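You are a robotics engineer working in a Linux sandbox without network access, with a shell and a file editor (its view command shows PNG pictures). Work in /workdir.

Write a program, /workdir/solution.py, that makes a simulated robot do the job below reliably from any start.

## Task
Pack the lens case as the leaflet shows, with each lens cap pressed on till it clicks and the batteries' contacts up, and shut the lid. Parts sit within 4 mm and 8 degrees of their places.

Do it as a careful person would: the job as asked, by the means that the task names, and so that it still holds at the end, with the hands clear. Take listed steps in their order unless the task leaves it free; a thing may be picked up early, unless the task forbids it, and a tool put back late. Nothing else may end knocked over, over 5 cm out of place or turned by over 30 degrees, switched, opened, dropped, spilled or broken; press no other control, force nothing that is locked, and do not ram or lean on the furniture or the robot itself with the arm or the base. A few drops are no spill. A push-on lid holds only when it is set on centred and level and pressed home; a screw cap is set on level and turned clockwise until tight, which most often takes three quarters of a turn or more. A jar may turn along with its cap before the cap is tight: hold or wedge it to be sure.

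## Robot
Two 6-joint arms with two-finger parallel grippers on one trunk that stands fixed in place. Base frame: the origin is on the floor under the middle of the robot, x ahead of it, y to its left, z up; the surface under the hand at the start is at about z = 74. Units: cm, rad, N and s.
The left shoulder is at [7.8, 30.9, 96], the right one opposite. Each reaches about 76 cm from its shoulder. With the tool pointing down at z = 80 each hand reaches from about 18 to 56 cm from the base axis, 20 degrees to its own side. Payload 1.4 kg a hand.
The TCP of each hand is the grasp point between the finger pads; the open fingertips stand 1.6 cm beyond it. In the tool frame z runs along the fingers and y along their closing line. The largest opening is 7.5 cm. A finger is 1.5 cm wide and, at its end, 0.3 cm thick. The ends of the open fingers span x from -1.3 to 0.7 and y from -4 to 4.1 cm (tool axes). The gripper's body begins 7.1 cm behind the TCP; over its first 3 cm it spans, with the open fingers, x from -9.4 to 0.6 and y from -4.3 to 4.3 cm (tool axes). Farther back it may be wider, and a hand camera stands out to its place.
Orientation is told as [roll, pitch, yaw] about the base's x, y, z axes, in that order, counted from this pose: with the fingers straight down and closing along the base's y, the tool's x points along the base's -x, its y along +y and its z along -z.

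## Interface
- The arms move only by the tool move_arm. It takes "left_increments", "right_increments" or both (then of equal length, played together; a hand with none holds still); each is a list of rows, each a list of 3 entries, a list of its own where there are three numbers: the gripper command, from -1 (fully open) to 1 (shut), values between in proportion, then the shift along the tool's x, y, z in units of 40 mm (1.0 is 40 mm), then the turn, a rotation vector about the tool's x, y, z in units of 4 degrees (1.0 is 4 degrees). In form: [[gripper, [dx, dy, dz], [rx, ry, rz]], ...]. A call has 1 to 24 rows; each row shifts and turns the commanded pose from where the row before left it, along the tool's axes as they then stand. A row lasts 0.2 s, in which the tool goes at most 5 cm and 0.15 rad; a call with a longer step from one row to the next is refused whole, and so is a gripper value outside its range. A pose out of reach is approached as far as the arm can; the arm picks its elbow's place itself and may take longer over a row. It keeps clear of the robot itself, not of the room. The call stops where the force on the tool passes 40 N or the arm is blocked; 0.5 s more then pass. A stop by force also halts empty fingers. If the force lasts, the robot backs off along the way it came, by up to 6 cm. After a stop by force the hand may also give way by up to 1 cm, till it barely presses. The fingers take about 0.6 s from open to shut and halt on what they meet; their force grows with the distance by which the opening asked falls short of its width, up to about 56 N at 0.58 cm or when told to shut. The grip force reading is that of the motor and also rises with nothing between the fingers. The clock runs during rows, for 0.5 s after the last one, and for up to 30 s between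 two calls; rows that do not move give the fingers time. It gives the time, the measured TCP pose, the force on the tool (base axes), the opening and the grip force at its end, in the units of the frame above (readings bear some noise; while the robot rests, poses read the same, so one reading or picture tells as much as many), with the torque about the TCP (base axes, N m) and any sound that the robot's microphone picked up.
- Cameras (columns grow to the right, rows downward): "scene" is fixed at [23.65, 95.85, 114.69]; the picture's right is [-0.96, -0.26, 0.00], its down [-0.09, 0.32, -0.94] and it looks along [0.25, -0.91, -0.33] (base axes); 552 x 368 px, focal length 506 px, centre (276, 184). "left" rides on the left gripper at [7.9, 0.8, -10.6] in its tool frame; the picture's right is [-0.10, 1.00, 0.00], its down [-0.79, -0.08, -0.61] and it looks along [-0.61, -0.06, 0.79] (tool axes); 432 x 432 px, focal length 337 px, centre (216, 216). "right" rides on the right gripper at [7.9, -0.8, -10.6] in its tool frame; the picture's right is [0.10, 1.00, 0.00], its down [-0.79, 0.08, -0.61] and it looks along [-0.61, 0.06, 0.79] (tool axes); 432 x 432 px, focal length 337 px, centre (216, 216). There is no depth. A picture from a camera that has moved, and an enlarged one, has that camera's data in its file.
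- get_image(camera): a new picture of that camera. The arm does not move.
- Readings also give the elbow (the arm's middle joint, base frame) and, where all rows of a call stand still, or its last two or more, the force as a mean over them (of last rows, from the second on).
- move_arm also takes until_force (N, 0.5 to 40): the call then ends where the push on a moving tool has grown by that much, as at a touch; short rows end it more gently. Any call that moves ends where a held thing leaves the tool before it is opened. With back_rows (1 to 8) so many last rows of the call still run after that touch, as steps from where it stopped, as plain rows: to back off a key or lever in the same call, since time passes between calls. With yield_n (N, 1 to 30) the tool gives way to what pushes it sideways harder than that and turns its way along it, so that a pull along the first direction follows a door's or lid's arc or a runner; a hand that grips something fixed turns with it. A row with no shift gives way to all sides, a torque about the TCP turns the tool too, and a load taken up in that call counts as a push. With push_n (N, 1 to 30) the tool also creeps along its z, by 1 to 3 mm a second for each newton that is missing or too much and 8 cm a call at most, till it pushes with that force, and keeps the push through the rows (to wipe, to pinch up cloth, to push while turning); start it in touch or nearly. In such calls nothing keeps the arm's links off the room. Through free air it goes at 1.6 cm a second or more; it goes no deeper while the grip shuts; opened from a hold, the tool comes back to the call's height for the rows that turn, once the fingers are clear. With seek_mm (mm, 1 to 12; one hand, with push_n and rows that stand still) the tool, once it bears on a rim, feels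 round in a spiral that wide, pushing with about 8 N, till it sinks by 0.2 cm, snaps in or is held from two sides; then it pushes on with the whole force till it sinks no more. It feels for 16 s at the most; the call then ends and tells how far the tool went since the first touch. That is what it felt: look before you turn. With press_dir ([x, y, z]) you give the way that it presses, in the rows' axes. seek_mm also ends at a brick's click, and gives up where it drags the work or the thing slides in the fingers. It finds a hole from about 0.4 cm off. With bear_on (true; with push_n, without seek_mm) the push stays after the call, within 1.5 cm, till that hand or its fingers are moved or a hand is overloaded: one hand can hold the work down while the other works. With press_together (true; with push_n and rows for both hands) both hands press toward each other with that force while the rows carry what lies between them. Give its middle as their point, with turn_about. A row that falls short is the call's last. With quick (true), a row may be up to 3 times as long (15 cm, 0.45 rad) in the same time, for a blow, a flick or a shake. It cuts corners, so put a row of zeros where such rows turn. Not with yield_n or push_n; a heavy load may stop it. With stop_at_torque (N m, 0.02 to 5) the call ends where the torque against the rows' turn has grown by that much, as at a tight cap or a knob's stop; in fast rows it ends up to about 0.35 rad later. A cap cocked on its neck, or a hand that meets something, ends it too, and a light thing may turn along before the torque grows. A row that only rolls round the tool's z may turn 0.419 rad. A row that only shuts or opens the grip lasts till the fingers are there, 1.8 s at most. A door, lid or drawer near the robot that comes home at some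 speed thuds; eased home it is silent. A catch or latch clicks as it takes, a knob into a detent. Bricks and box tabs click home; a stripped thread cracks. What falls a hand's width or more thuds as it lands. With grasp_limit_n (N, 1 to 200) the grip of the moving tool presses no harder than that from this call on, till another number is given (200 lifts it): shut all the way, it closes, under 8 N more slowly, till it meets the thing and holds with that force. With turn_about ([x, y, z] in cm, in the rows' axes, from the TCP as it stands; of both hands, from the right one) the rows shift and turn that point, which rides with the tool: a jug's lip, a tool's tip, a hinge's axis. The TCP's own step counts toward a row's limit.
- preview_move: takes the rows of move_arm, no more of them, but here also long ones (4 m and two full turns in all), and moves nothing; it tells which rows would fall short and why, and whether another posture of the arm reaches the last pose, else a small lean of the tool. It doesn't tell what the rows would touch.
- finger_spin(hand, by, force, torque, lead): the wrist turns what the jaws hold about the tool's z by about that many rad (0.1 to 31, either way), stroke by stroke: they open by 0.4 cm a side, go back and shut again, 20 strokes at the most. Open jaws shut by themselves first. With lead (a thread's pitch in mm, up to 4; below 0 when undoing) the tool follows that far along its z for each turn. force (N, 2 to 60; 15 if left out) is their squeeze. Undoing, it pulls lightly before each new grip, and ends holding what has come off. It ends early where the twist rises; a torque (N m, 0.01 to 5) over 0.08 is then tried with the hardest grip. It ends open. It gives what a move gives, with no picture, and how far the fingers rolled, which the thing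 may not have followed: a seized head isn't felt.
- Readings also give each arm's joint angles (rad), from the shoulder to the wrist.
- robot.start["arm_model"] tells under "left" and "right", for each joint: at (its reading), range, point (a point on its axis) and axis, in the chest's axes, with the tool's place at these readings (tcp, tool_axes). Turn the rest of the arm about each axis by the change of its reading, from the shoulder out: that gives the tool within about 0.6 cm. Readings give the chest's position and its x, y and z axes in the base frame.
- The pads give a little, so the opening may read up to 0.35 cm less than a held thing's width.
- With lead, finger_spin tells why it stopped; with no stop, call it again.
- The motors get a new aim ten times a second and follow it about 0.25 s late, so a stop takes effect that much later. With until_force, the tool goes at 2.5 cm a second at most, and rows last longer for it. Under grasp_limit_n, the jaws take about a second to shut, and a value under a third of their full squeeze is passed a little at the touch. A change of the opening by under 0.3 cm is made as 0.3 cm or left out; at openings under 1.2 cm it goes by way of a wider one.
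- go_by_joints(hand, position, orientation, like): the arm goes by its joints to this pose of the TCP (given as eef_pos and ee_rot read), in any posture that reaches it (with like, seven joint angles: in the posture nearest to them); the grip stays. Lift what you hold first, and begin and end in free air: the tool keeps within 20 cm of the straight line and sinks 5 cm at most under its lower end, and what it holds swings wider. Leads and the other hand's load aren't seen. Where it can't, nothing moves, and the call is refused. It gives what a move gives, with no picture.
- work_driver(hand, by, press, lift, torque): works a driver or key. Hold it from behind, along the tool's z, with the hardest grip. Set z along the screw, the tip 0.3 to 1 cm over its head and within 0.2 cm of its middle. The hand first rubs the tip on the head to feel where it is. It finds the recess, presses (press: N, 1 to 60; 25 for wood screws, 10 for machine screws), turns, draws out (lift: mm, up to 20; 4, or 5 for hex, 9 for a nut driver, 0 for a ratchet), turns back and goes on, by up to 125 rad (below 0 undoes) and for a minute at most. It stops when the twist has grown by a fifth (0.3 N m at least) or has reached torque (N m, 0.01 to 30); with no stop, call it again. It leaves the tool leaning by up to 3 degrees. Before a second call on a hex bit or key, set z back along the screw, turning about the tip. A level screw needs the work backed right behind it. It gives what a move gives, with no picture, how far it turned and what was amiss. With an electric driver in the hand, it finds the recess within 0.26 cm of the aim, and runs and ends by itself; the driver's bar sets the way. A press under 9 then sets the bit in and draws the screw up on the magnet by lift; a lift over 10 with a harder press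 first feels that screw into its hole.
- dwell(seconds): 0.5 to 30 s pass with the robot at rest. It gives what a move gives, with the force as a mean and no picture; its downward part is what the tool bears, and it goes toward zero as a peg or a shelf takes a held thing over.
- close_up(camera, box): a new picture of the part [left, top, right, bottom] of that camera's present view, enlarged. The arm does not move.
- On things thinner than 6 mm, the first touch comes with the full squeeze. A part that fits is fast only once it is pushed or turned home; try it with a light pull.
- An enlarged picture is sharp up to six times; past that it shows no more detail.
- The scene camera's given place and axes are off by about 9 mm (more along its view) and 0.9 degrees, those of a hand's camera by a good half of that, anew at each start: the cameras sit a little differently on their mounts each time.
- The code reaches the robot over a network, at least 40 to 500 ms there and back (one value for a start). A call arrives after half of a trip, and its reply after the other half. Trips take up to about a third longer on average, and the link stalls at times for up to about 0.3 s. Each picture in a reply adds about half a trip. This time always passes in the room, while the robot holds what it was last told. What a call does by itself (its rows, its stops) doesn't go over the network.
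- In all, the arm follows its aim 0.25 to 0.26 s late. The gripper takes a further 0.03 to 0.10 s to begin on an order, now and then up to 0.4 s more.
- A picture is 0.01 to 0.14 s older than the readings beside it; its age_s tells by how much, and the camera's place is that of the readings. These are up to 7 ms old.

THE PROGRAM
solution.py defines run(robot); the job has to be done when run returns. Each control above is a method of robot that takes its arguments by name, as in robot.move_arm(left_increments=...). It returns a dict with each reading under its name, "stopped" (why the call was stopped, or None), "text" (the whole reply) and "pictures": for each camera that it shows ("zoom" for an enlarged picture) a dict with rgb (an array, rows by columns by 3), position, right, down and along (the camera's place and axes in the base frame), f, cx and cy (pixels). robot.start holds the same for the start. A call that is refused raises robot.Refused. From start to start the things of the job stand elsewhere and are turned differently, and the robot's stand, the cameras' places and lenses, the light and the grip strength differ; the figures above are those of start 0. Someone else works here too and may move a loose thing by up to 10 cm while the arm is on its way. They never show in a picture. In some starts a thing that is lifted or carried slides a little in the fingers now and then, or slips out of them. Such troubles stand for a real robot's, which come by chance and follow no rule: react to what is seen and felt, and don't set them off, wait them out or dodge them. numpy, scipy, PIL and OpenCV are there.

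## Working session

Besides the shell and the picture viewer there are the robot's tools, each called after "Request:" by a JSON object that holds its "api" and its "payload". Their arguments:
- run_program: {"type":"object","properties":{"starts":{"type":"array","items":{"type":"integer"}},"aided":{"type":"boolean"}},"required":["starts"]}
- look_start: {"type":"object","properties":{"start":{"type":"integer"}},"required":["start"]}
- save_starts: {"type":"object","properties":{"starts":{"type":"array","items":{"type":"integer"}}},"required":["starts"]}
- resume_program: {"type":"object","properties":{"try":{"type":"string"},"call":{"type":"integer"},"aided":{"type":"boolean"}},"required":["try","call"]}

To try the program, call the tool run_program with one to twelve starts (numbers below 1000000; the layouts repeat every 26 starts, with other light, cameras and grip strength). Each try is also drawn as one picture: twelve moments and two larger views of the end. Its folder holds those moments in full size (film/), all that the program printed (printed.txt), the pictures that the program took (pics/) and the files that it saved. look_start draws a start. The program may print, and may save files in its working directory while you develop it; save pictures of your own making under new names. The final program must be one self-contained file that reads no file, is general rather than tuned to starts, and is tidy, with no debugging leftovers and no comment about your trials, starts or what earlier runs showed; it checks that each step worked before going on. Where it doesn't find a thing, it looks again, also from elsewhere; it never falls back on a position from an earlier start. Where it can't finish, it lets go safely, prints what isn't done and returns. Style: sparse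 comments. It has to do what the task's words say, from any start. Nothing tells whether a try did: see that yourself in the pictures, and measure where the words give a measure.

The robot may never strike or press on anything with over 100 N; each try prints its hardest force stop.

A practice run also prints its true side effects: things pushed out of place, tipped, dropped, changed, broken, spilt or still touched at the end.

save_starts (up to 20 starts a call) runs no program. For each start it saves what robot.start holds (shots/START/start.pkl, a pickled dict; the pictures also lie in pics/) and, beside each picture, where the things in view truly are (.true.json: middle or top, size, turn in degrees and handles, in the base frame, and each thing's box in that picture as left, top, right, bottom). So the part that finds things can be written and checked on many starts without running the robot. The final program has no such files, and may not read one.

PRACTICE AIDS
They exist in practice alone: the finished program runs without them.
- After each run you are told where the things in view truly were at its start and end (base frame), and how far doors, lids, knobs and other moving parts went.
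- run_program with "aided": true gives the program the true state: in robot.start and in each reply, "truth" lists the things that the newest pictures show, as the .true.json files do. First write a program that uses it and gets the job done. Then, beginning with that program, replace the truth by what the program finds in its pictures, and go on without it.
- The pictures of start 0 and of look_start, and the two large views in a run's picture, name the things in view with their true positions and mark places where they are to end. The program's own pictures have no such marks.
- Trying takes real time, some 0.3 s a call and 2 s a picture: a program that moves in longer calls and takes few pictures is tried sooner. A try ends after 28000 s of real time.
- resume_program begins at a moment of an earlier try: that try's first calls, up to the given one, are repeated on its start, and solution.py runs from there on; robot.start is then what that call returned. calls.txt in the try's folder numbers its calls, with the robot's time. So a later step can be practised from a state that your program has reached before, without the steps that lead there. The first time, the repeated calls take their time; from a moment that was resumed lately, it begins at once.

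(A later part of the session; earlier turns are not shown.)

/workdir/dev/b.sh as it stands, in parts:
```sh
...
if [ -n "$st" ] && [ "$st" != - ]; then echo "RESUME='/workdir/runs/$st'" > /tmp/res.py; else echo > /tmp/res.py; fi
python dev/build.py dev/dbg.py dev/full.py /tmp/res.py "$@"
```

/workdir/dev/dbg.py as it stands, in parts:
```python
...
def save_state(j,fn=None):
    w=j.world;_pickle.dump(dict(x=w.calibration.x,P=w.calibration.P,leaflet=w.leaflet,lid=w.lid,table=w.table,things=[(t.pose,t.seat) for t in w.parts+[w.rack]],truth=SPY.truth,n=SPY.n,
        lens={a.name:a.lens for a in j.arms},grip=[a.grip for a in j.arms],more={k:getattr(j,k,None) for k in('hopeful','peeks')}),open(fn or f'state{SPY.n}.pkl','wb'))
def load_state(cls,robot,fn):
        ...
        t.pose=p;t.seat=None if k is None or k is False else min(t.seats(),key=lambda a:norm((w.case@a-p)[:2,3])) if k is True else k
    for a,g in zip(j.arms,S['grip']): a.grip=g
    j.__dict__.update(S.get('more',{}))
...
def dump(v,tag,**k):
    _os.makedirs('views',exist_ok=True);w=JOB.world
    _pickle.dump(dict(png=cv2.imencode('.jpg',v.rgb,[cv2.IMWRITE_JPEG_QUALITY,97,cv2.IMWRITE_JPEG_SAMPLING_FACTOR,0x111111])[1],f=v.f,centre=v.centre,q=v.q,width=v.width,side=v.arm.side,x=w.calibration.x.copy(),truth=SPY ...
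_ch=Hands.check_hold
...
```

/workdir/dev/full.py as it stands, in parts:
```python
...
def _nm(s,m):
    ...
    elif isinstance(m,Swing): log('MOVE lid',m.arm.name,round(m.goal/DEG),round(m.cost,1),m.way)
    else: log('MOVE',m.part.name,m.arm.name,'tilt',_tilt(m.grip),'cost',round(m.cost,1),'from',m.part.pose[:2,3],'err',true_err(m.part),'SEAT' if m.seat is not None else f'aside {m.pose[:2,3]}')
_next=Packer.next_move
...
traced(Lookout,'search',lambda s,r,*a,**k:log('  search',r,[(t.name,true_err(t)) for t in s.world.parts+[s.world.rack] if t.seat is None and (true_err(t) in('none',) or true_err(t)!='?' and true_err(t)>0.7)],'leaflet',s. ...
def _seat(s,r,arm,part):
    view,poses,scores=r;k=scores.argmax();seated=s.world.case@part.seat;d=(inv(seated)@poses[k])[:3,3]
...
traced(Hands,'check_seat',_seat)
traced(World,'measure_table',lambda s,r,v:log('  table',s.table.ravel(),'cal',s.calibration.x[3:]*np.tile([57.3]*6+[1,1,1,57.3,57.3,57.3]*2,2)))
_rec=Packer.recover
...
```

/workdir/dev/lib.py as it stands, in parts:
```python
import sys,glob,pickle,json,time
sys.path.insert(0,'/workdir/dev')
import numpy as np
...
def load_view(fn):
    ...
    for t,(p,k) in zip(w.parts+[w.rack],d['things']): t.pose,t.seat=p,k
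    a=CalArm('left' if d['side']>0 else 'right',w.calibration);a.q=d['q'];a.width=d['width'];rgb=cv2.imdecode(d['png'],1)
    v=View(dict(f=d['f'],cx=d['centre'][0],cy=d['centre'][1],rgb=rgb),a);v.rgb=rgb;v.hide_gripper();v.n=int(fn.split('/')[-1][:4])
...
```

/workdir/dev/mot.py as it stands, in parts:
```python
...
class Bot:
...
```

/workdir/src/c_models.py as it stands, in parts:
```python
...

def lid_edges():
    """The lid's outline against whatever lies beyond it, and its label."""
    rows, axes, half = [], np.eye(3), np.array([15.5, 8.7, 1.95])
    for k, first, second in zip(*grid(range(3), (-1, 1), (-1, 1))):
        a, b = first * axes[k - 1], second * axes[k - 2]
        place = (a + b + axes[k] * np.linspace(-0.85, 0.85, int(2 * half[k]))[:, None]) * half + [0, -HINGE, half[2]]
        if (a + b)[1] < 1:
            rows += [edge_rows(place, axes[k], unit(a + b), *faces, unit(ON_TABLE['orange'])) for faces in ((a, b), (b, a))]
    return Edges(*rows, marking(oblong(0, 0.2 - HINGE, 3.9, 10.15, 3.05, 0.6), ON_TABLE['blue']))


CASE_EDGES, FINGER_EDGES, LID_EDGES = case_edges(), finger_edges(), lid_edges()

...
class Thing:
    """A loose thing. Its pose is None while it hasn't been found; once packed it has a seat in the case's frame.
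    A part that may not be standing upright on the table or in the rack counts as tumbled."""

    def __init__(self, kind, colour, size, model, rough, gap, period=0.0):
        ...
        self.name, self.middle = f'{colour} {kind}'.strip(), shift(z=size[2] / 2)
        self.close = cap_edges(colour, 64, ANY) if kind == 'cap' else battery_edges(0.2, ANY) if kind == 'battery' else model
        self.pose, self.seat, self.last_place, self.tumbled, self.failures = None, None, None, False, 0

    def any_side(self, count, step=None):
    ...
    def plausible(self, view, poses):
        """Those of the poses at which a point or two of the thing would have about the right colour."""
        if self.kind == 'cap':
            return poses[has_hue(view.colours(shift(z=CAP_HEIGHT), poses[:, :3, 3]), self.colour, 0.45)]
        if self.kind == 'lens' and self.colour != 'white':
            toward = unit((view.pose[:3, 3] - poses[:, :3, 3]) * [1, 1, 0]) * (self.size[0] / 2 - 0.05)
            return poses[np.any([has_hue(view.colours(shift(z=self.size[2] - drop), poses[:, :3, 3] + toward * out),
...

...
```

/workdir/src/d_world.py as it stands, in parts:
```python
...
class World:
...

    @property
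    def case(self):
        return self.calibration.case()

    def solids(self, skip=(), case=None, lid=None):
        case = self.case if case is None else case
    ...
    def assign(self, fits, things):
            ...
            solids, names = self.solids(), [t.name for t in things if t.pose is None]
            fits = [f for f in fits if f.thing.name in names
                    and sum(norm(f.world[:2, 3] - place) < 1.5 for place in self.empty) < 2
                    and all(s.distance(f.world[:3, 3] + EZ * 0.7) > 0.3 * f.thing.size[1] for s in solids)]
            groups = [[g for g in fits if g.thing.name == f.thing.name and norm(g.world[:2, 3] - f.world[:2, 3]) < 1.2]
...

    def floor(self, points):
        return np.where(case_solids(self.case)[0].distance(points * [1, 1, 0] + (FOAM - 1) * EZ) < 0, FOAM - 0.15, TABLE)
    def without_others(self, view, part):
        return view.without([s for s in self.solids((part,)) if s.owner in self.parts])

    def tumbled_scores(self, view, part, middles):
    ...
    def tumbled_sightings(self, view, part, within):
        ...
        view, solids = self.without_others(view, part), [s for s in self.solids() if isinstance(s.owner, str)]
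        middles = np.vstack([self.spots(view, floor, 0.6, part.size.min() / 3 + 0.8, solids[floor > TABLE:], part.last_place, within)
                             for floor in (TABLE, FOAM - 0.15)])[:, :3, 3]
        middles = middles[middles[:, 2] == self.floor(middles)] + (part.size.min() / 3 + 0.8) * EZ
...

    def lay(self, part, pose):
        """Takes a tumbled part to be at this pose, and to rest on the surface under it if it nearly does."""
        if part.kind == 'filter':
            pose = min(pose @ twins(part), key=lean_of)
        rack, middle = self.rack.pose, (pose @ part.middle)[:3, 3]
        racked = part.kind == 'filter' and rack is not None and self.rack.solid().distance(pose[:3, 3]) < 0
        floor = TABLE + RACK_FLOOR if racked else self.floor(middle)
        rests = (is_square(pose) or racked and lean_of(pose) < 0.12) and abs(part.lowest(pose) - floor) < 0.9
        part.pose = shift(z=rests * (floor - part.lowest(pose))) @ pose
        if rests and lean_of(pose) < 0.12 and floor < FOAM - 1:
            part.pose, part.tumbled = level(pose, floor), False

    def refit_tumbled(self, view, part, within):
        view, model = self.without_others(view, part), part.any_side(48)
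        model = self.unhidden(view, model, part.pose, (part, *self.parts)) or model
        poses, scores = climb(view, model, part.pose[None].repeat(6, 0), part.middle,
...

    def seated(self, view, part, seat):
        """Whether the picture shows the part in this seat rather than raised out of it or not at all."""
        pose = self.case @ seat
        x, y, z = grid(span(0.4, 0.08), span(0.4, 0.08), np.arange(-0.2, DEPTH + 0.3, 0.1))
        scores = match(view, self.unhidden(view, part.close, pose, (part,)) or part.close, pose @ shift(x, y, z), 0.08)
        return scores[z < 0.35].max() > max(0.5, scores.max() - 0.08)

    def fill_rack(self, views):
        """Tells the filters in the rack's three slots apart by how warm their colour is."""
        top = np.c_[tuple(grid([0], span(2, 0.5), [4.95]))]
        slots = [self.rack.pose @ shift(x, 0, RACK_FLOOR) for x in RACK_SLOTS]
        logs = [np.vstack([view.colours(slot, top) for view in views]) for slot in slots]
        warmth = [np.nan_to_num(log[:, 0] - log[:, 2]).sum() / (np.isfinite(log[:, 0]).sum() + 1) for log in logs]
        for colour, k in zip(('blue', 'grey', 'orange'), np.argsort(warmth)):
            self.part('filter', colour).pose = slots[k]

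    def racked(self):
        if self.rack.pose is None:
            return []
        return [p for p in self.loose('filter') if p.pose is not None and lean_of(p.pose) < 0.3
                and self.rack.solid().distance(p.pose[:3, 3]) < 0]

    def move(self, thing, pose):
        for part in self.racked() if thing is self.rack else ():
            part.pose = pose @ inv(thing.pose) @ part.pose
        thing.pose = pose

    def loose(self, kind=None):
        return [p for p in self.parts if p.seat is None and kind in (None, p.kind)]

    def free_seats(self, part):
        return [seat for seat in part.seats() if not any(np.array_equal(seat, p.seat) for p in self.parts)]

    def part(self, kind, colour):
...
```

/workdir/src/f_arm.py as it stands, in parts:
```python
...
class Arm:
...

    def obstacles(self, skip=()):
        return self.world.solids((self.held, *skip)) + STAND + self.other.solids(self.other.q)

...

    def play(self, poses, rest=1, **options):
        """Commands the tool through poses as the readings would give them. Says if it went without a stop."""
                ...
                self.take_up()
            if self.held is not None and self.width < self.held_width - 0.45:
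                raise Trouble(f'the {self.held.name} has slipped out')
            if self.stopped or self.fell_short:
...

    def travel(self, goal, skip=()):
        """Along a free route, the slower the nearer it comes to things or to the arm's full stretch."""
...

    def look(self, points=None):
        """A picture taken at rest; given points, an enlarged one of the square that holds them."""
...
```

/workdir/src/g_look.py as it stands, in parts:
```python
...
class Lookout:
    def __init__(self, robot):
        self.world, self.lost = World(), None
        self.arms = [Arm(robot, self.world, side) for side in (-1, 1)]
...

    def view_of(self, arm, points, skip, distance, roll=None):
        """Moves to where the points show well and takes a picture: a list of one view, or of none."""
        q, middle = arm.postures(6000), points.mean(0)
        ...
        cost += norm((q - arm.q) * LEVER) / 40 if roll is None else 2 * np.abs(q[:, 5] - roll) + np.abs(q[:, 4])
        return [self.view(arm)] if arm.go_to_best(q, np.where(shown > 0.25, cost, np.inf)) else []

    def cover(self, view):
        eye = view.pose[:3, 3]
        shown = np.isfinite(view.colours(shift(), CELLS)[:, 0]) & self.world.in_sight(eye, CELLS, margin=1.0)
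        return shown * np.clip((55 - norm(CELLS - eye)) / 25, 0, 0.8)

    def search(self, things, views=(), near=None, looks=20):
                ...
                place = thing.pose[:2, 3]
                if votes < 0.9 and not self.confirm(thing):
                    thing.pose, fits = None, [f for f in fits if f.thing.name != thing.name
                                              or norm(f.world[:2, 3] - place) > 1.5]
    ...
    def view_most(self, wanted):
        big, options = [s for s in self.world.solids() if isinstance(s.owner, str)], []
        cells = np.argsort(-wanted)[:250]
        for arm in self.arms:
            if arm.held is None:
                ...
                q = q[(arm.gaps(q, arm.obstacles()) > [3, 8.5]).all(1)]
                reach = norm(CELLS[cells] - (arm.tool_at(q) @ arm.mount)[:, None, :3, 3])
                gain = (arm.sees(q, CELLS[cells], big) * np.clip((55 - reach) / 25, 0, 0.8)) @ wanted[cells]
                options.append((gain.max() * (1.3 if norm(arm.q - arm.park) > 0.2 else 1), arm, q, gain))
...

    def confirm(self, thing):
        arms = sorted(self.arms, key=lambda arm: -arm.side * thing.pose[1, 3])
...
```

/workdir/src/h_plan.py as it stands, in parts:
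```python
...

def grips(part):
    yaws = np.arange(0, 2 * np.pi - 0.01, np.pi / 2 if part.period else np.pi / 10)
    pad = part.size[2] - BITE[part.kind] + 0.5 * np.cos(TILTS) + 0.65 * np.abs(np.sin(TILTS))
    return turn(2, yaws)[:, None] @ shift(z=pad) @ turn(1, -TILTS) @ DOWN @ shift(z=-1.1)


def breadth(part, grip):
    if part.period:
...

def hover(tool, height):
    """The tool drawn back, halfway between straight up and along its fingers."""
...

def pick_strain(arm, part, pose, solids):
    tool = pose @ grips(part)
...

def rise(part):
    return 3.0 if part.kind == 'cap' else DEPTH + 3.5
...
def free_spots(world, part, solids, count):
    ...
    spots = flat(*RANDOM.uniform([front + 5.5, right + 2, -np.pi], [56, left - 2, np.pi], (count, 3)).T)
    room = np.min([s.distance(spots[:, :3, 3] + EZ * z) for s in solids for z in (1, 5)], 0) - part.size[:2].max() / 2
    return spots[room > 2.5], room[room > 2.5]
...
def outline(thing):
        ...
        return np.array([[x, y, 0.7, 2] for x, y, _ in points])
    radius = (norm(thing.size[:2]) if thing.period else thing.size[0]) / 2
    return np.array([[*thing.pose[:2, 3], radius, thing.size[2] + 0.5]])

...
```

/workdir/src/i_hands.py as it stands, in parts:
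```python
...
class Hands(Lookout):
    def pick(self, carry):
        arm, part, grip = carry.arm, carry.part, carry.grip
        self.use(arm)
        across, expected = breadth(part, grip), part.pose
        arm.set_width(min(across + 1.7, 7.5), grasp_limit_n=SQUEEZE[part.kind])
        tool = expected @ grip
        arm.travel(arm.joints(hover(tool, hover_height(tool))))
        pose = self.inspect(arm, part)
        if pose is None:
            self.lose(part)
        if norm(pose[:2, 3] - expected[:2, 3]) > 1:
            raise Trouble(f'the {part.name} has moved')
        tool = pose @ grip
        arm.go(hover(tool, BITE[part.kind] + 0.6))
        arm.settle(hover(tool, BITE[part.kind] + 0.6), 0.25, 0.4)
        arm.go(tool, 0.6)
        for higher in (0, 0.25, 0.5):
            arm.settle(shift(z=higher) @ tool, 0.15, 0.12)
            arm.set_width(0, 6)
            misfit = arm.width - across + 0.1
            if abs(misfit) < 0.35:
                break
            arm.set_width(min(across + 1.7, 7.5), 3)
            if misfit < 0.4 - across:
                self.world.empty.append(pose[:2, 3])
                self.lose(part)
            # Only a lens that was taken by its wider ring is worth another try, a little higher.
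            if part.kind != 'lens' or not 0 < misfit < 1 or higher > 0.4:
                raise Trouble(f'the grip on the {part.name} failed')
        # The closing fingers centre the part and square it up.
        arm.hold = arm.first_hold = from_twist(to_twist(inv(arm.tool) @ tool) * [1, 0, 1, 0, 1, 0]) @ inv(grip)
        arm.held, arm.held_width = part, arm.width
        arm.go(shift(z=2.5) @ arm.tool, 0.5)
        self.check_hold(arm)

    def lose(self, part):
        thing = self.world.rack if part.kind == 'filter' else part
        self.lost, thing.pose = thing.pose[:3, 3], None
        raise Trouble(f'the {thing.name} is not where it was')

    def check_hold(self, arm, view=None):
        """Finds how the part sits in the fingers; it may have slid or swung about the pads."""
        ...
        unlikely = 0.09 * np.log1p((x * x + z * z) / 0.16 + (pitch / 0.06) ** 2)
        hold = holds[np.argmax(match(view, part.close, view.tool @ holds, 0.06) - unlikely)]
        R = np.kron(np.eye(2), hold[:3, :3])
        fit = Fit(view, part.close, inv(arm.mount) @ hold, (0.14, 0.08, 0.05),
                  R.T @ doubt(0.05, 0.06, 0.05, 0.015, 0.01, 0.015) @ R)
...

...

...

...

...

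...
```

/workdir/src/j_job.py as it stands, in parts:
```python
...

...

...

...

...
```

```bash
cd /workdir; cp -r src /tmp/src_before_recovery; cat > /tmp/e1.py <<'EOF'
import sys; sys.path.insert(0,'/workdir/dev')
from ed import *
# ---- models
sub('src/c_models.py','''        self.close = cap_edges(colour, 64, ANY) if kind == 'cap' else battery_edges(0.2, ANY) if kind == 'battery' else model
        self.pose, self.seat, self.last_place, self.tumbled, self.failures = None, None, None, False, 0
''','''        self.pose, self.last_pose, self.seat, self.slot, self.tumbled, self.failures = None, None, None, None, False, 0

    def close(self):
        """Its edges in the fingers or in the case, where anything may lie behind them."""
        if self.tumbled:
            return self.any_side(48, ANY)
        return {'cap': lambda: cap_edges(self.colour, 64, ANY), 'battery': lambda: battery_edges(0.2, ANY)}.get(
            self.kind, lambda: self.model)()
''')
sub('src/c_models.py','''        return {'cap': lambda: cap_edges(self.colour, 64, ANY), 'battery': lambda: battery_edges(0.2, ANY)}.get(
            self.kind, lambda: self.model)()
''','''        if self.kind == 'cap':
            return cap_edges(self.colour, 64, ANY)
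        return battery_edges(0.2, ANY) if self.kind == 'battery' else self.model
''')
sub('src/c_models.py','''    """A loose thing. Its pose is None while it hasn't been found; once packed it has a seat in the case's frame.
    A part that may not be standing upright on the table or in the rack counts as tumbled."""''',
'''    """A loose thing. Its pose is None while it hasn't been found. Once packed it has a seat in the case's frame;
    in the rack, a slot in the rack's. A part that may not be standing upright on either counts as tumbled."""''')
between('src/c_models.py','def lid_edges():','CASE_EDGES, FINGER','''def lid_edges():
    """The lid's outline against whatever lies beyond it, and its label."""
    rows = [edge_rows(place - HINGE * EY, tangent, unit(a + b), *faces, unit(ON_TABLE['orange']))
            for place, tangent, a, b in box_lines((31, 17.4, 3.9), 1.0) if (a + b)[1] < 1 for faces in ((a, b), (b, a))]
    return Edges(*rows, marking(oblong(0, 0.2 - HINGE, 3.9, 10.15, 3.05, 0.6), ON_TABLE['blue']))


''')
# ---- world
sub('src/d_world.py','''            fits = [f for f in fits if f.thing.name in names
                    and sum(norm(f.world[:2, 3] - place) < 1.5 for place in self.empty) < 2
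''','''            fits = [f for f in fits if f.thing.name in names and not self.proved_empty(f.world[:3, 3])
''')
sub('src/d_world.py','''    def floor(self, points):''','''    def proved_empty(self, point):
        return sum(norm(point[:2] - place) < 1.5 for place in self.empty) >= 2

    def floor(self, points):''')
sub('src/d_world.py','''        return view.without([s for s in self.solids((part,)) if s.owner in self.parts])
''','''        """The picture without the other parts, except for a cap's own lens, on which it may lie."""
        return view.without([s for s in self.solids(self.mates(part)) if s.owner in self.parts])

    def mates(self, part):
        return [part] + [p for p in self.parts if part.kind == 'cap' and p.colour == part.colour and p.seat is not None]
''')
sub('src/d_world.py','''solids[floor > TABLE:], part.last_place, within)
                             for floor in (TABLE, FOAM - 0.15)])[:, :3, 3]''','''solids[floor > TABLE:],
                                        part.last_pose[:3, 3], within) for floor in (TABLE, FOAM - 0.15)])[:, :3, 3]''')
between('src/d_world.py','    def lay(self','    def refit_tumbled','''    def lay(self, part, pose):
        """Takes a part to be at this pose, and to rest on the surface under it if it nearly does."""
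        if part.period:
            pose = min(pose @ twins(part), key=lean_of)
        elif abs(pose[2, 2]) < 0.99:
            pose = pose @ turn(2, np.arctan2(pose[2, 1], pose[2, 0]))
        upright = lean_of(pose) < 0.12
        racked = upright and part.kind == 'filter' and self.rack.pose is not None and self.rack.solid().distance(pose[:3, 3]) < 0
        floor = TABLE + RACK_FLOOR if racked else self.floor((pose @ part.middle)[:3, 3])
        rests = (is_square(pose) or upright) and abs(part.lowest(pose) - floor) < 0.9
        part.tumbled = not (rests and upright and floor < FOAM - 1)
        part.pose = shift(z=rests * (floor - part.lowest(pose))) @ pose if part.tumbled else level(pose, floor)
        part.slot = inv(self.rack.pose) @ part.pose if racked and not part.tumbled else None

''')
between('src/d_world.py','    def seated(self','    def loose(self','''    def seated(self, view, part, seat):
        """Whether the picture shows the part in this seat rather than raised out of it or not at all."""
        pose, model = self.case @ seat, part.close()
        x, y, z = grid(span(0.48, 0.08), span(0.48, 0.08), np.arange(-0.3, DEPTH + 0.3, 0.1))
        scores = match(view, self.unhidden(view, model, pose, (part,)) or model, pose @ shift(x, y, z), 0.08)
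        return scores[z < 0.65].max() > max(0.5, scores.max() - 0.08)

    def fill_rack(self, views):
        """Tells the filters in the rack's three slots apart by how warm their colour is.
        A rack that is found anew is taken to have turned as little as its shape allows."""
        pose, before = self.rack.pose, self.rack.last_pose
        if before is not None:
            return self.move(self.rack, pose @ turn(2, np.pi * (pose[:3, 0] @ before[:3, 0] < 0)))
        top, slots = np.c_[tuple(grid([0], span(2, 0.5), [4.95]))], shift(RACK_SLOTS, 0, RACK_FLOOR)
        logs = [np.vstack([view.colours(pose @ slot, top) for view in views]) for slot in slots]
        warmth = [np.nan_to_num(log[:, 0] - log[:, 2]).sum() / (np.isfinite(log[:, 0]).sum() + 1) for log in logs]
        for colour, slot in zip(('blue', 'grey', 'orange'), slots[np.argsort(warmth)]):
            self.part('filter', colour).slot = slot
        self.move(self.rack, pose)

    def racked(self):
        return [p for p in self.parts if p.slot is not None]

    def move(self, thing, pose):
        """Notes a thing's new pose, or with None that it has gone."""
        for part in self.racked() if thing is self.rack else ():
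            part.pose = None if pose is None else pose @ part.slot
        thing.last_pose, thing.pose = thing.pose, pose

    def missing(self):
        return [t for t in self.loose() + [self.rack] if t.pose is None and t.slot is None]

''')
# ---- arm
between('src/f_arm.py','    def travel(self','    def look(self','''    def paced(self, path, solids):
        """Tool poses along a route, the closer together the nearer it comes to things or to the arm's full stretch."""
        poses = []
        for a, b in zip(path, path[1:]):
            qs = self.way(a, b, 0.25)
            Ts, room = fk(self.side, qs), self.gaps(qs, solids, load=self.load).min(1)
            steps = inv(Ts[:-1]) @ Ts[1:]
            turns = np.maximum(Rotation.from_matrix(steps[:, :3, :3]).magnitude(), np.abs(np.diff(qs, axis=0))[:, :3].max(1))
            speed = np.clip(np.minimum(0.6 + 0.85 * room, 5 * (qs[:, 2] - BEND)), 1, 4)
            time = np.r_[0, np.cumsum(np.maximum(norm(steps[:, :3, 3]), 29 * turns) / speed[1:])]
            ticks = np.linspace(0, time[-1], int(time[-1]) + 2)[1:]
            poses += list(fk(self.side, np.stack([np.interp(ticks, time, angles) for angles in qs.T], 1))) + [Ts[-1]]
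        return poses

    def travel(self, goal):
        solids = self.obstacles()
        for _ in range(3):
            if self.play(self.paced(self.route(goal, solids), solids)):
                return self.take_up()
            if self.stopped:
                break
        raise Trouble(f'the {self.name} arm was stopped on its way')

''')
sub('src/f_arm.py','''    def obstacles(self, skip=()):
        return self.world.solids((self.held, *skip))''','''    def obstacles(self):
        return self.world.solids((self.held,))''')
sub('src/f_arm.py','''            if self.held is not None and self.width < self.held_width - 0.45:
''','''            if self.dropped:
''')
sub('src/f_arm.py','''    def play(self, poses''','''    @property
    def dropped(self):
        return self.held is not None and self.width < self.held_width - 0.45

    def play(self, poses''')
# ---- lookout
sub('src/g_look.py','self.world, self.lost = World(), None','self.world, self.must_search = World(), False')
sub('src/g_look.py','''    def cover(self, view):
        eye = view.pose[:3, 3]
        shown = np.isfinite(view.colours(shift(), CELLS)[:, 0]) & self.world.in_sight(eye, CELLS, margin=1.0)
        return shown * np.clip((55 - norm(CELLS - eye)) / 25, 0, 0.8)
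''','''    def cells(self):
        return CELLS + (self.world.floor(CELLS) - TABLE)[:, None] * EZ

    def cover(self, view):
        eye, cells = view.pose[:3, 3], self.cells()
        shown = np.isfinite(view.colours(shift(), cells)[:, 0]) & self.world.in_sight(eye, cells, margin=1.0)
        return shown * np.clip((55 - norm(cells - eye)) / 25, 0, 0.8)
''')
sub('src/g_look.py','''        cells = np.argsort(-wanted)[:250]
''','''        best = np.argsort(-wanted)[:250]
        cells = self.cells()[best]
''')
sub('src/g_look.py','''                reach = norm(CELLS[cells] - (arm.tool_at(q) @ arm.mount)[:, None, :3, 3])
                gain = (arm.sees(q, CELLS[cells], big) * np.clip((55 - reach) / 25, 0, 0.8)) @ wanted[cells]''','''                reach = norm(cells - (arm.tool_at(q) @ arm.mount)[:, None, :3, 3])
                gain = (arm.sees(q, cells, big) * np.clip((55 - reach) / 25, 0, 0.8)) @ wanted[best]''')
between('src/g_look.py','    def confirm(self',None,'''    def search_tumbled(self, part, looks, within):
        world, tried = self.world, []
        wanted = np.exp(-np.square(norm(CELLS[:, :2] - part.last_pose[:2, 3]) / within))
        for _ in range(looks):
            for view in self.view_most(wanted):
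                wanted *= 1 - self.cover(view)
                for pose in world.tumbled_sightings(view, part, within + 3)[:3]:
                    place = (pose @ part.middle)[:3, 3]
                    if not world.proved_empty(place) and all(norm(place[:2] - other) > 1.5 for other in tried):
                        tried.append(place[:2])
                        if self.make_out(part, pose):
                            return

    def make_out(self, part, guess):
        part.pose, views = guess, []
        around = (guess @ part.middle)[:3, 3] + np.vstack([np.eye(3), -np.eye(3)]) * (norm(part.size) / 2 + 1.2)
        for arm in self.nearest_arms(guess):
            for roll in (-1.0, 1.0):
                if len(views) < 2:
                    self.use(arm)
                    views += self.view_of(arm, part.solid().corners(), (part,), 22, roll, around)
        if not (views and self.world.make_out(views, part)):
            part.pose = None
        return part.pose is not None

    def search_missing(self):
        """Looks for what hasn't been found or has gone: near its last place first, then farther off."""
        world = self.world
        for looks, within in ((4, 11), (12, 30)):
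            standing = [t for t in world.missing() if not t.tumbled and t.kind != 'filter']
            last = [t.last_pose for t in standing if t.last_pose is not None] + [world.case @ shift(y=HINGE + 9)]
            self.search(standing, near=last[0][:3, 3], looks=looks)
            for part in world.missing():
                if part.last_pose is not None and part is not world.rack and not self.dropped_in(part):
                    self.search_tumbled(part, looks // 2 + 2, within)
        self.must_search = False

    def dropped_in(self, part):
        """Whether a part that left the fingers over its pocket has slid home by itself."""
        for seat in self.world.free_seats(part) if part.kind != 'cap' else ():
            pose = self.world.case @ seat
            if norm(pose[:2, 3] - part.last_pose[:2, 3]) < 2.5:
                part.tumbled = False
                if self.shows_seated(part, seat):
                    part.pose, part.seat = pose, seat
                    return True
                part.tumbled = True
        return False

    def shows_seated(self, part, seat):
        solid = part.solid(self.world.case @ seat)
        top = solid.corners()[solid.corners()[:, 2] > FOAM]
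        for arm in self.nearest_arms(solid.pose):
            self.use(arm)
            if any(self.world.seated(view, part, seat) for view in self.view_of(arm, top, (part,), 22, None, solid.corners(1))):
                return True
        return False

    def nearest_arms(self, pose):
        """The arms to look with, one after the other."""
        arms = sorted(self.arms, key=lambda arm: -arm.side * pose[1, 3])
        return arms[0], arms[0] if abs(pose[1, 3]) > 20 else arms[1]

    def confirm(self, thing):
        for arm in self.nearest_arms(thing.pose):
            self.use(arm)
            if self.view_of(arm, thing.solid().corners(), (thing,), 24) and self.inspect(arm, thing) is not None:
                return True
        return False

    def inspect(self, arm, thing, within=1.2):
        """Refines a resting thing's pose from an enlarged picture. Gives the pose as this hand sees it, or None."""
        world = self.world
        seen = thing if thing.slot is None else world.rack
        view = self.view(arm, np.vstack([seen.solid().corners(within), thing.solid().corners(within)]))
        fit = world.refit_tumbled(view, thing, within) if thing.tumbled else world.refit(view, seen, seen.pose, within)
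        if fit is None or not thing.tumbled and fit.merit < 0.32:
            return None
        lower = seen.pose[2, 3] - fit.world[2, 3]
        seen.pose = shift(z=lower * is_square(fit.world)) @ fit.world if thing.tumbled else level(fit.world, TABLE)
        for part in world.racked():
            part.pose = None if world.rack.pose is None else world.rack.pose @ part.slot
        return fit.world if thing.tumbled else shift(z=-lower) @ thing.pose
''')
sub('src/g_look.py','''    def view_of(self, arm, points, skip, distance, roll=None):
        """Moves to where the points show well and takes a picture: a list of one view, or of none."""''','''    def view_of(self, arm, points, skip, distance, roll=None, enlarged=None):
        """Moves to where the points show well and takes a picture: a list of one view, or of none."""''')
sub('src/g_look.py','return [self.view(arm)] if arm.go_to_best(q, np.where(shown','return [self.view(arm, enlarged)] if arm.go_to_best(q, np.where(shown')
sub('src/g_look.py','''        seen.pose = shift(z=lower * is_square(fit.world)) @ fit.world if thing.tumbled else level(fit.world, TABLE)
        for part in world.racked():
            part.pose = None if world.rack.pose is None else world.rack.pose @ part.slot
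''','''        world.move(seen, shift(z=lower * is_square(fit.world)) @ fit.world if thing.tumbled else level(fit.world, TABLE))
''')
sub('src/d_world.py','''        thing.last_pose, thing.pose = thing.pose, pose
''','''        thing.last_pose, thing.pose = thing.pose if pose is None else thing.last_pose, pose
''')
sub('src/g_look.py','''                if votes < 0.9 and not self.confirm(thing):
                    thing.pose, fits''','''                if votes < 0.9 and not self.confirm(thing):
                    thing.pose, fits''')
# ---- plan
between('src/h_plan.py','def breadth(part','def hover(','''def sides(part):
    """Frames in the part, with y along a line on which the fingers can close and z along a way it could stand."""
    return (twins(part)[:, None] @ turn(2, grip_yaws(part))).reshape(-1, 4, 4)


def turning_grips(part):
    """Grips from all around the closing line, in a side's frame."""
    h = part.size[2]
    x, z = {'lens': (0, [1.0, h / 2, h - 1.7, h - 0.45]), 'cap': (0, [0.35, 0.7, 1.05]), 'battery': (0, [1.0, 2.6, 4.2]),
            'filter': ([0.6, -0.6, 0, 0], [2.5, 2.5, 2.5, 4.2])}[part.kind]
    return (shift(x, 0, z)[:, None] @ turn(1, np.radians(np.arange(0, 360, 5))) @ DOWN @ shift(z=-1.1)).reshape(-1, 4, 4)


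def rests(part, side, spots):
    """For each spot, the part's four resting poses with this side's closing line level; the first is upright."""
    poses = turn(1, np.arange(4) * np.pi / 2) @ inv(side) @ shift(*-side[:3, 2] * part.size[2] / 2 - side[:3, 3])
    return spots[..., None, :, :] @ shift(z=-part.lowest(poses)) @ poses


def breadth(part, grip):
    if part.period:
        return np.abs(grip[..., :3, 1]) @ part.size
    return part.size[0] - 0.62 * (part.kind == 'lens') * ((grip @ shift(z=1.1))[..., 2, 3] > part.size[2] - 0.7)


''')
sub('src/h_plan.py','''    poses = turn(1, np.arange(4) * np.pi / 2) @ inv(side) @ shift(*-side[:3, 2] * part.size[2] / 2 - side[:3, 3])
''','''    poses = turn(1, np.arange(4) * np.pi / 2) @ inv(side @ part.middle)
''')
sub('src/h_plan.py','''def grips(part):
    yaws = np.arange(0, 2 * np.pi - 0.01, np.pi / 2 if part.period else np.pi / 10)
    pad''','''def grip_yaws(part):
    return np.arange(0, 2 * np.pi - 0.01, np.pi / 2 if part.period else np.pi / 10)


def grips(part):
    pad''')
sub('src/h_plan.py','return turn(2, yaws)[:, None] @ shift(z=pad)','return turn(2, grip_yaws(part))[:, None] @ shift(z=pad)')
between('src/h_plan.py','def pick_strain(','def rise(','''def pick_strain(arm, part, pose, solids, table):
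    tool = pose @ table
    cost, fair = np.full(tool.shape[:-2], np.inf), (tool[..., 2, 2] < -0.45) & (np.abs(tool[..., 2, 1]) < 0.4)
    tool, width = tool[fair], np.broadcast_to(breadth(part, table), fair.shape)[fair]
    stations = [tool, shift(z=2.5) @ tool] + [hover(tool, k * hover_height(tool)) for k in (0.5, 1)]
    cost[fair] = strain(arm, stations, solids, np.minimum(width + 1.7, 7.5))
    return cost


''')
sub('src/h_plan.py','- part.size[:2].max() / 2','- part.size[:2 + part.tumbled].max() / 2')
sub('src/h_plan.py','''    radius = (norm(thing.size[:2]) if thing.period else thing.size[0]) / 2
    return np.array([[*thing.pose[:2, 3], radius, thing.size[2] + 0.5]])''','''    middle, corners = (thing.pose @ thing.middle)[:2, 3], thing.solid().corners()
    return np.array([[*middle, norm(corners[:, :2] - middle).max(), corners[:, 2].max() - TABLE + 0.5]])''')
# ---- hands
between('src/i_hands.py','    def pick(self','    def check_hold','''    def pick(self, carry):
        world, arm, part, grip = self.world, carry.arm, carry.part, carry.grip
        self.use(arm)
        across, expected = breadth(part, grip), part.pose
        arm.set_width(min(across + 1.7, 7.5), grasp_limit_n=SQUEEZE[part.kind])
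        tool = expected @ grip
        arm.travel(arm.joints(hover(tool, hover_height(tool))))
        pose = self.inspect(arm, part)
        if pose is None:
            self.lose(part if part.slot is None else world.rack)
        if norm(pose[:2, 3] - expected[:2, 3]) > 1:
            raise Trouble(f'the {part.name} has moved')
        tool = pose @ grip
        above = hover(tool, part.solid(pose).corners()[:, 2].max() - tool[2, 3] + 1.6 if part.tumbled else BITE[part.kind] + 0.6)
        arm.go(above)
        arm.settle(above, 0.25, 0.4)
        arm.go(tool, 0.6)
        for higher in (0, 0.25, 0.5):
            arm.settle(shift(z=higher) @ tool, 0.15, 0.12)
            arm.set_width(0, 6)
            misfit = arm.width - across + 0.1
            if abs(misfit) < (0.8 if part.tumbled and across > 2 else 0.35):
                break
            arm.set_width(min(across + 1.7, 7.5), 3)
            if misfit < 0.4 - across:
                world.empty.append((pose @ part.middle)[:2, 3])
            # Only a lens that was taken by its wider ring is worth another try, a little higher.
            if part.kind != 'lens' or not 0 < misfit < 1 or higher > 0.4:
                self.lose(part, part.tumbled)
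        # The closing fingers centre the part and square it up.
        arm.hold = arm.first_hold = from_twist(to_twist(inv(arm.tool) @ tool) * [1, 0, 1, 0, 1, 0]) @ inv(grip)
        arm.held, arm.held_width, part.slot = part, arm.width, None
        arm.go(shift(z=2.5 + part.tumbled) @ arm.tool, 0.5)
        self.check_hold(arm)

    def mislay(self, thing, tumbled=False):
        self.world.move(thing, None)
        thing.seat, thing.slot, thing.tumbled, self.must_search = None, None, tumbled or thing.tumbled, True

    def lose(self, thing, tumbled=False):
        self.mislay(thing, tumbled)
        raise Trouble(f'the {thing.name} is not where it was thought to be')

''')
sub('src/i_hands.py','self.lose(part, part.tumbled)','self.lose(part)')
sub('src/i_hands.py','''        hold = holds[np.argmax(match(view, part.close, view.tool @ holds, 0.06) - unlikely)]
        R = np.kron(np.eye(2), hold[:3, :3])
        fit = Fit(view, part.close, inv(arm.mount) @ hold, (0.14, 0.08, 0.05),
                  R.T @ doubt(0.05, 0.06, 0.05, 0.015, 0.01, 0.015) @ R)
''','''        hold = holds[np.argmax(match(view, part.close(), view.tool @ holds, 0.06) - unlikely)]
        fit = Fit(view, part.close(), inv(arm.mount) @ hold, (0.14, 0.08, 0.05),
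                  outer_doubt(hold, 0.05, 0.06, 0.05, 0.015, 0.01, 0.015))
''')
sub('src/i_hands.py','''        return pose @ turn(2, error - wrap(error, arm.held.period) if arm.held.period else error) @ inv(arm.hold)''',
'''        place = shift(*pose[:3, 3])
        return place @ turn(2, error - wrap(error, arm.held.period) if arm.held.period else error) @ inv(place) @ tool''')
between('src/i_hands.py','    def check_seat','    def slide_in','''    def check_seat(self, arm, part):
        view = self.view(arm, part.solid(self.world.case @ part.seat).corners(1.0))
        if not (self.world.seated(view, part, part.seat) or self.shows_seated(part, part.seat)):
            self.lose(part, tumbled=True)

''')
sub('src/i_hands.py','''        self.let_go(arm, 1.8)
        part.pose = level(part.pose, TABLE)
        arm.go(hover(arm.tool, hover_height(arm.tool)), 0.7)
        if self.inspect(arm, part) is None:
            self.lose(part)
''','''        rest = target(0) @ arm.hold
        self.let_go(arm, 1.8)
        self.world.lay(part, shift(*(part.pose - rest)[:2, 3]) @ rest)
        arm.go(hover(arm.tool, hover_height(arm.tool)), 0.7)
        if self.inspect(arm, part) is None:
            self.lose(part, tumbled=True)
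''')
between('src/i_hands.py','    def put_back',None,'''    def put_back(self, arm):
        """Puts the held part on the table, however it sits in the fingers; upright if that can be done."""
        part, grip, solids = arm.held, inv(arm.hold), self.world.solids((arm.held,)) + STAND
        side = max(sides(part), key=lambda side: side[:3, 1] @ grip[:3, 1])
        poses = rests(part, side, free_spots(self.world, part, solids, 3000)[0]).reshape(-1, 4, 4)
        hand = hand_balls(arm.width)
        lift = np.maximum(TABLE + 0.2 - (apply(poses @ grip, hand[:, :3])[..., 2] - hand[:, 3]).min(1), 0)
        cost = pick_strain(arm, part, shift(z=lift) @ poses, solids, grip) + 4 * lift + 8 * (lean_of(poses) > 0.1)
        cost += norm(poses[:, :3, 3] - arm.tool[:3, 3]) / 15
        if not np.isfinite(cost).any():
            raise Trouble(f'there is nowhere to put the {part.name}')
        self.set_down(Carry(cost.min(), arm, part, grip, poses[cost.argmin()], None))
''')
# ---- job
sub('src/j_job.py','''        lenses = [p for p in self.world.parts if part.kind == 'cap' and p.colour == part.colour and p.seat is not None]
        return self.world.solids((part, *skip, *lenses), case, lid) + STAND
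''','''        return self.world.solids((*skip, *self.world.mates(part)), case, lid) + STAND
''')
sub('src/j_job.py','''        return {arm: pick_strain(arm, part, pose, solids) for arm in self.arms}
''','''        table = sides(part)[:, None] @ turning_grips(part) if part.tumbled else grips(part)
        return {arm: pick_strain(arm, part, pose, solids, table) for arm in self.arms}
''')
sub('src/j_job.py','''    def aside(self, part, case, avoid=()):
        """To the best spot on the table from which to take the part to its seat once the case is at this pose."""
''','''    def righting(self, part, avoid=()):
        """The first of the carries, each with a turn about the closing line, that stand a tumbled part up."""
        solids, picks = self.world.solids((part,)) + STAND, self.picks(part, part.pose, self.around(part))
        spots, frames, table = free_spots(self.world, part, solids + list(avoid), 800)[0][:30], sides(part), turning_grips(part)
        spots, widths = np.stack([spots, spots @ turn(2, np.pi)]), np.round(breadth(part, frames), 1)
        options = [Carry(np.inf, None, part, None, None, None)]
        for width in np.unique(widths) if spots.size else ():
            side = frames[widths == width][0]
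            costs = np.array([pick_strain(arm, part, rests(part, side, spots)[..., None, :, :], solids, side @ table)
                              for arm in self.arms])
            to_go = np.where(np.arange(4) % (2 if part.kind == 'filter' else 4), np.inf, np.zeros(costs.shape[1:-1]))
            for _ in range(2):
                holding = (costs + to_go[..., None]).min((1, 2, 3), keepdims=True)
                resting = 4 + (costs + holding).min((0, 4))
                # A part lying one way round is the same as one lying the other way on the reversed spot.
                to_go = np.minimum(to_go, np.minimum(resting, resting[::-1, :, [0, 3, 2, 1]]))
            for arm, onward in zip(self.arms, costs + to_go[..., None]):
                total = np.where((widths == width)[:, None], picks[arm] + onward.min((0, 1, 2)), np.inf)
                k, g = np.unravel_index((total + part.failures * RANDOM.random(total.shape)).argmin(), total.shape)
                pose = rests(part, frames[k], spots).reshape(-1, 4, 4)[onward[..., g].argmin()]
                options.append(Carry(total[k, g], arm, part, frames[k] @ table[g], pose, None))
        return cheapest(options)

    def aside(self, part, case, avoid=()):
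        """To the best spot on the table from which to take the part to its seat once the case is at this pose."""
        if part.tumbled:
            return self.righting(part, avoid)
''')
sub('src/j_job.py','''        solids, case = self.around(part), self.world.case
        picks,''','''        if part.tumbled:
            return self.righting(part)
        solids, case = self.around(part), self.world.case
        picks,''')
sub('src/j_job.py','''        known = [p for p in loose if p.pose is not None]
''','''        known = [p for p in loose if p.pose is not None]
        for carry in (self.righting(p, case_solids(case)) for p in known if p.tumbled):
            if np.isfinite(carry.cost):
                return carry
''')
sub('src/j_job.py','''        if not carries:
            raise Trouble''','''        if not carries:
            self.must_search = True
            raise Trouble''')
sub('src/j_job.py','''        if self.lost is not None:
            self.search([t for t in world.loose() + [world.rack] if t.kind != 'filter'], near=self.lost)
            self.lost = None
''','''        if self.must_search:
            self.search_missing()
''')
sub('src/j_job.py','''            if any(p.pose is None for p in world.parts):
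                self.lost = (world.case @ shift(y=HINGE + 9))[:3, 3]
''','''            self.must_search = bool(world.missing())
''')
sub('src/j_job.py','''            if arm.held is not None and arm.width < arm.held_width - 0.45:
                self.lost, arm.held.pose, arm.held = arm.tool[:3, 3], None, None
''','''            if arm.dropped:
                arm.held.pose = arm.tool @ arm.hold
                self.mislay(arm.held, tumbled=True)
                arm.held = None
''')
# ---- dev
between('dev/full.py','def _seat(','traced(World,\'measure_table\'','''def _seat(s,r,view,part,seat):
    snap(view,[(part.close(),inv(view.pose)@s.case@seat,[])],f'seat {r}');dump(view,'seat',part=part.name,seat=seat)
    log(f'  seat {r}',_truth(part,seat))
traced(World,'seated',_seat)
def _tt(part):
    G=JOB.world.case@inv(true_case()) if 'lens case' in SPY.truth else shift()
    return [(apply(G,np.array([t['centre']]))[0].round(1).tolist(),t['tilt']) for t in SPY.truth.get(tname(part),[])]
def _pp(part,T): return ((T@part.middle)[:3,3].round(1).tolist(),round(lean_of(T)/DEG))
def _ts(s,r,view,part,within):
    snap(view,[(part.any_side(24),inv(view.pose)@T,[]) for T in r],'fallen '+part.name);dump(view,'fallen',part=part.name,last=part.last_pose,within=within)
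    log('  sightings',part.name,[_pp(part,T) for T in r],'TRUE',_tt(part))
traced(World,'tumbled_sightings',_ts)
_mo=World.make_out
def _m(s,views,part):
    guess=part.pose;r=_mo(s,views,part)
    for v in views: snap(v,[(part.any_side(24),inv(v.pose)@part.pose,[])],f'fallzoom {r}');dump(v,'fallzoom',part=part.name,guess=guess)
    log('  make_out',r,_pp(part,part.pose),'tumbled',part.tumbled,'TRUE',_tt(part));return r
World.make_out=_m
def _rt(s,r,view,part,within):
    f=getattr(view,'last',None);snap(view,[(part.any_side(48),inv(view.pose)@(r.world if r else part.pose),[])],f'refitT {r.support if r else 0:.2f}');dump(view,'refitT',part=part.name)
    log('  refitT',(round(r.support,2),r.count,_pp(part,r.world)) if r else None,'was',_pp(part,part.pose),'TRUE',_tt(part))
traced(World,'refit_tumbled',_rt)
''')
sub('dev/full.py',"'tilt',_tilt(m.grip),'cost'","'tilt',_tilt(m.part.pose@m.grip),_tilt(m.pose@m.grip),'lean',round(lean_of(m.part.pose)/DEG),round(lean_of(m.pose)/DEG),'cost'")
sub('dev/dbg.py',"things=[(t.pose,t.seat) for t in w.parts+[w.rack]],truth=SPY.truth,n=SPY.n,","things=[(t.pose,t.seat) for t in w.parts+[w.rack]],extra=[(t.slot,t.tumbled,t.last_pose) for t in w.parts+[w.rack]],truth=SPY.truth,n=SPY.n,")
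sub('dev/dbg.py',"    for a,g in zip(j.arms,S['grip'])","    for t,e in zip(w.parts+[w.rack],S.get('extra',[])): t.slot,t.tumbled,t.last_pose=e\n    for a,g in zip(j.arms,S['grip'])")
sub('dev/dbg.py',"things=[(t.pose,t.seat) for t in w.parts+[w.rack]],lid=w.lid,**k)","things=[(t.pose,t.seat) for t in w.parts+[w.rack]],extra=[(t.slot,t.tumbled,t.last_pose) for t in w.parts+[w.rack]],leaflet=w.leaflet,lid=w.lid,**k)")
sub('dev/lib.py',"    a=CalArm('left' if d['side']>0","    for t,e in zip(w.parts+[w.rack],d.get('extra',[])): t.slot,t.tumbled,t.last_pose=e\n    w.leaflet=d.get('leaflet')\n    a=CalArm('left' if d['side']>0")
EOF
python /tmp/e1.py; cat dev/feas.py; grep -n "\.close\b\|last_place\|self\.lost\|pick_strain\|travel(" src/*.py
```

```text
from lib import *
class FakeRobot:
    start={'stopped':None,'text':'','pictures':{h:{'position':np.zeros(3)} for h in ('left','right')}}
    for h,y in(('left',42),('right',-42)): start.update({h+'_ee_rot':[0,0,0],h+'_eef_pos':[25,y,102],h+'_gripper_width':7.5,h+'_ft_force':[0,0,0]})
def job_for(s):
    j=Packer(FakeRobot());w=j.world;th=truth_db()[s];w.calibration.put_case(true_case(th),.1);w.case_known=True
    for t in w.parts+[w.rack]:
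        c=[x for x in th if x['name']==tname(t)]
        if t.kind=='battery' and t is w.parts[-1]: c=[x for x in c if norm(np.subtract(x['centre'][:2],c[0]['centre'][:2]))>3]
        if c: t.pose=flat(*c[0]['centre'][:2],c[0]['yaw']*DEG,TABLE+RACK_FLOOR*(t.kind=='filter'))
    l=[x for x in th if x['name']=='leaflet']
    if l: w.leaflet=flat(*l[0]['centre'][:2],l[0]['yaw']*DEG)@shift(y=-9.4)
    C=np.vstack([x.corners() for x in w.solids(('lid','leaflet'))])[:,:2];w.table=np.array([C.min(0),C.max(0)]);w.table[0,0]=25 if s in(6,8,9,15,17,18,19,21,23,25) else 30 if s in(3,10,20) else 20
    for a in j.arms: a.q=a.park.copy()
    return j
if __name__=='__main__':
  for s in map(int,sys.argv[1:]):
    j=job_for(s);w=j.world;t0=time.process_time();take,place=j.troubles(w.case,[])
    miss=[p.name for p in w.parts if p.pose is None]
    print(s,'unknown',miss,'| take',[p.name for p in w.parts if p.pose is not None and not take(p)],'| place',[p.name for p in w.parts[:-1] if not place(p)],'| lid',[round(float(plan_lid(a,w,w.case,w.parts)[0]),1) for a in j.arms],'t%.1f'%(time.process_time()-t0),flush=True)
def job_from(fn):
    j=job_for(0);w=j.world;S=pickle.load(open('/workdir/runs/'+fn,'rb'))
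    w.calibration.x,w.calibration.P,w.leaflet,w.lid,w.table=S['x'],S['P'],S['leaflet'],S['lid'],S['table']
    for t,(p,k) in zip(w.parts+[w.rack],S['things']): t.pose,t.seat=p,k
    return j
src/d_world.py:371:        pose, model = self.case @ seat, part.close()
src/f_arm.py:215:    def travel(self, goal):
src/f_arm.py:262:            self.travel(goal)
src/g_look.py:20:            arm.other.travel(arm.other.park)
src/g_look.py:35:                arm.travel(np.array(q) * [arm.side, 1, 1, 1, arm.side, arm.side])
src/h_plan.py:74:def pick_strain(arm, part, pose, solids, table):
src/i_hands.py:12:        arm.travel(arm.joints(hover(tool, hover_height(tool))))
src/i_hands.py:56:        hold = holds[np.argmax(match(view, part.close(), view.tool @ holds, 0.06) - unlikely)]
src/i_hands.py:57:        fit = Fit(view, part.close(), inv(arm.mount) @ hold, (0.14, 0.08, 0.05),
src/i_hands.py:103:        arm.travel(arm.joints(target(rise(part))))
src/i_hands.py:172:        arm.travel(arm.joints(target(2.5)))
src/i_hands.py:202:        arm.travel(arm.joints(hover(pin(0), PIN_DEPTH + 5)))
src/i_hands.py:245:        arm.travel(arm.joints(tools[0] @ shift(z=-5)))
src/i_hands.py:280:        cost = pick_strain(arm, part, shift(z=lift) @ poses, solids, grip) + 4 * lift + 8 * (lean_of(poses) > 0.1)
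src/j_job.py:21:        return {arm: pick_strain(arm, part, pose, solids, table) for arm in self.arms}
src/j_job.py:38:            costs = np.array([pick_strain(arm, part, rests(part, side, spots)[..., None, :, :], solids, side @ table)
src/j_job.py:314:            arm.travel(arm.park)
```

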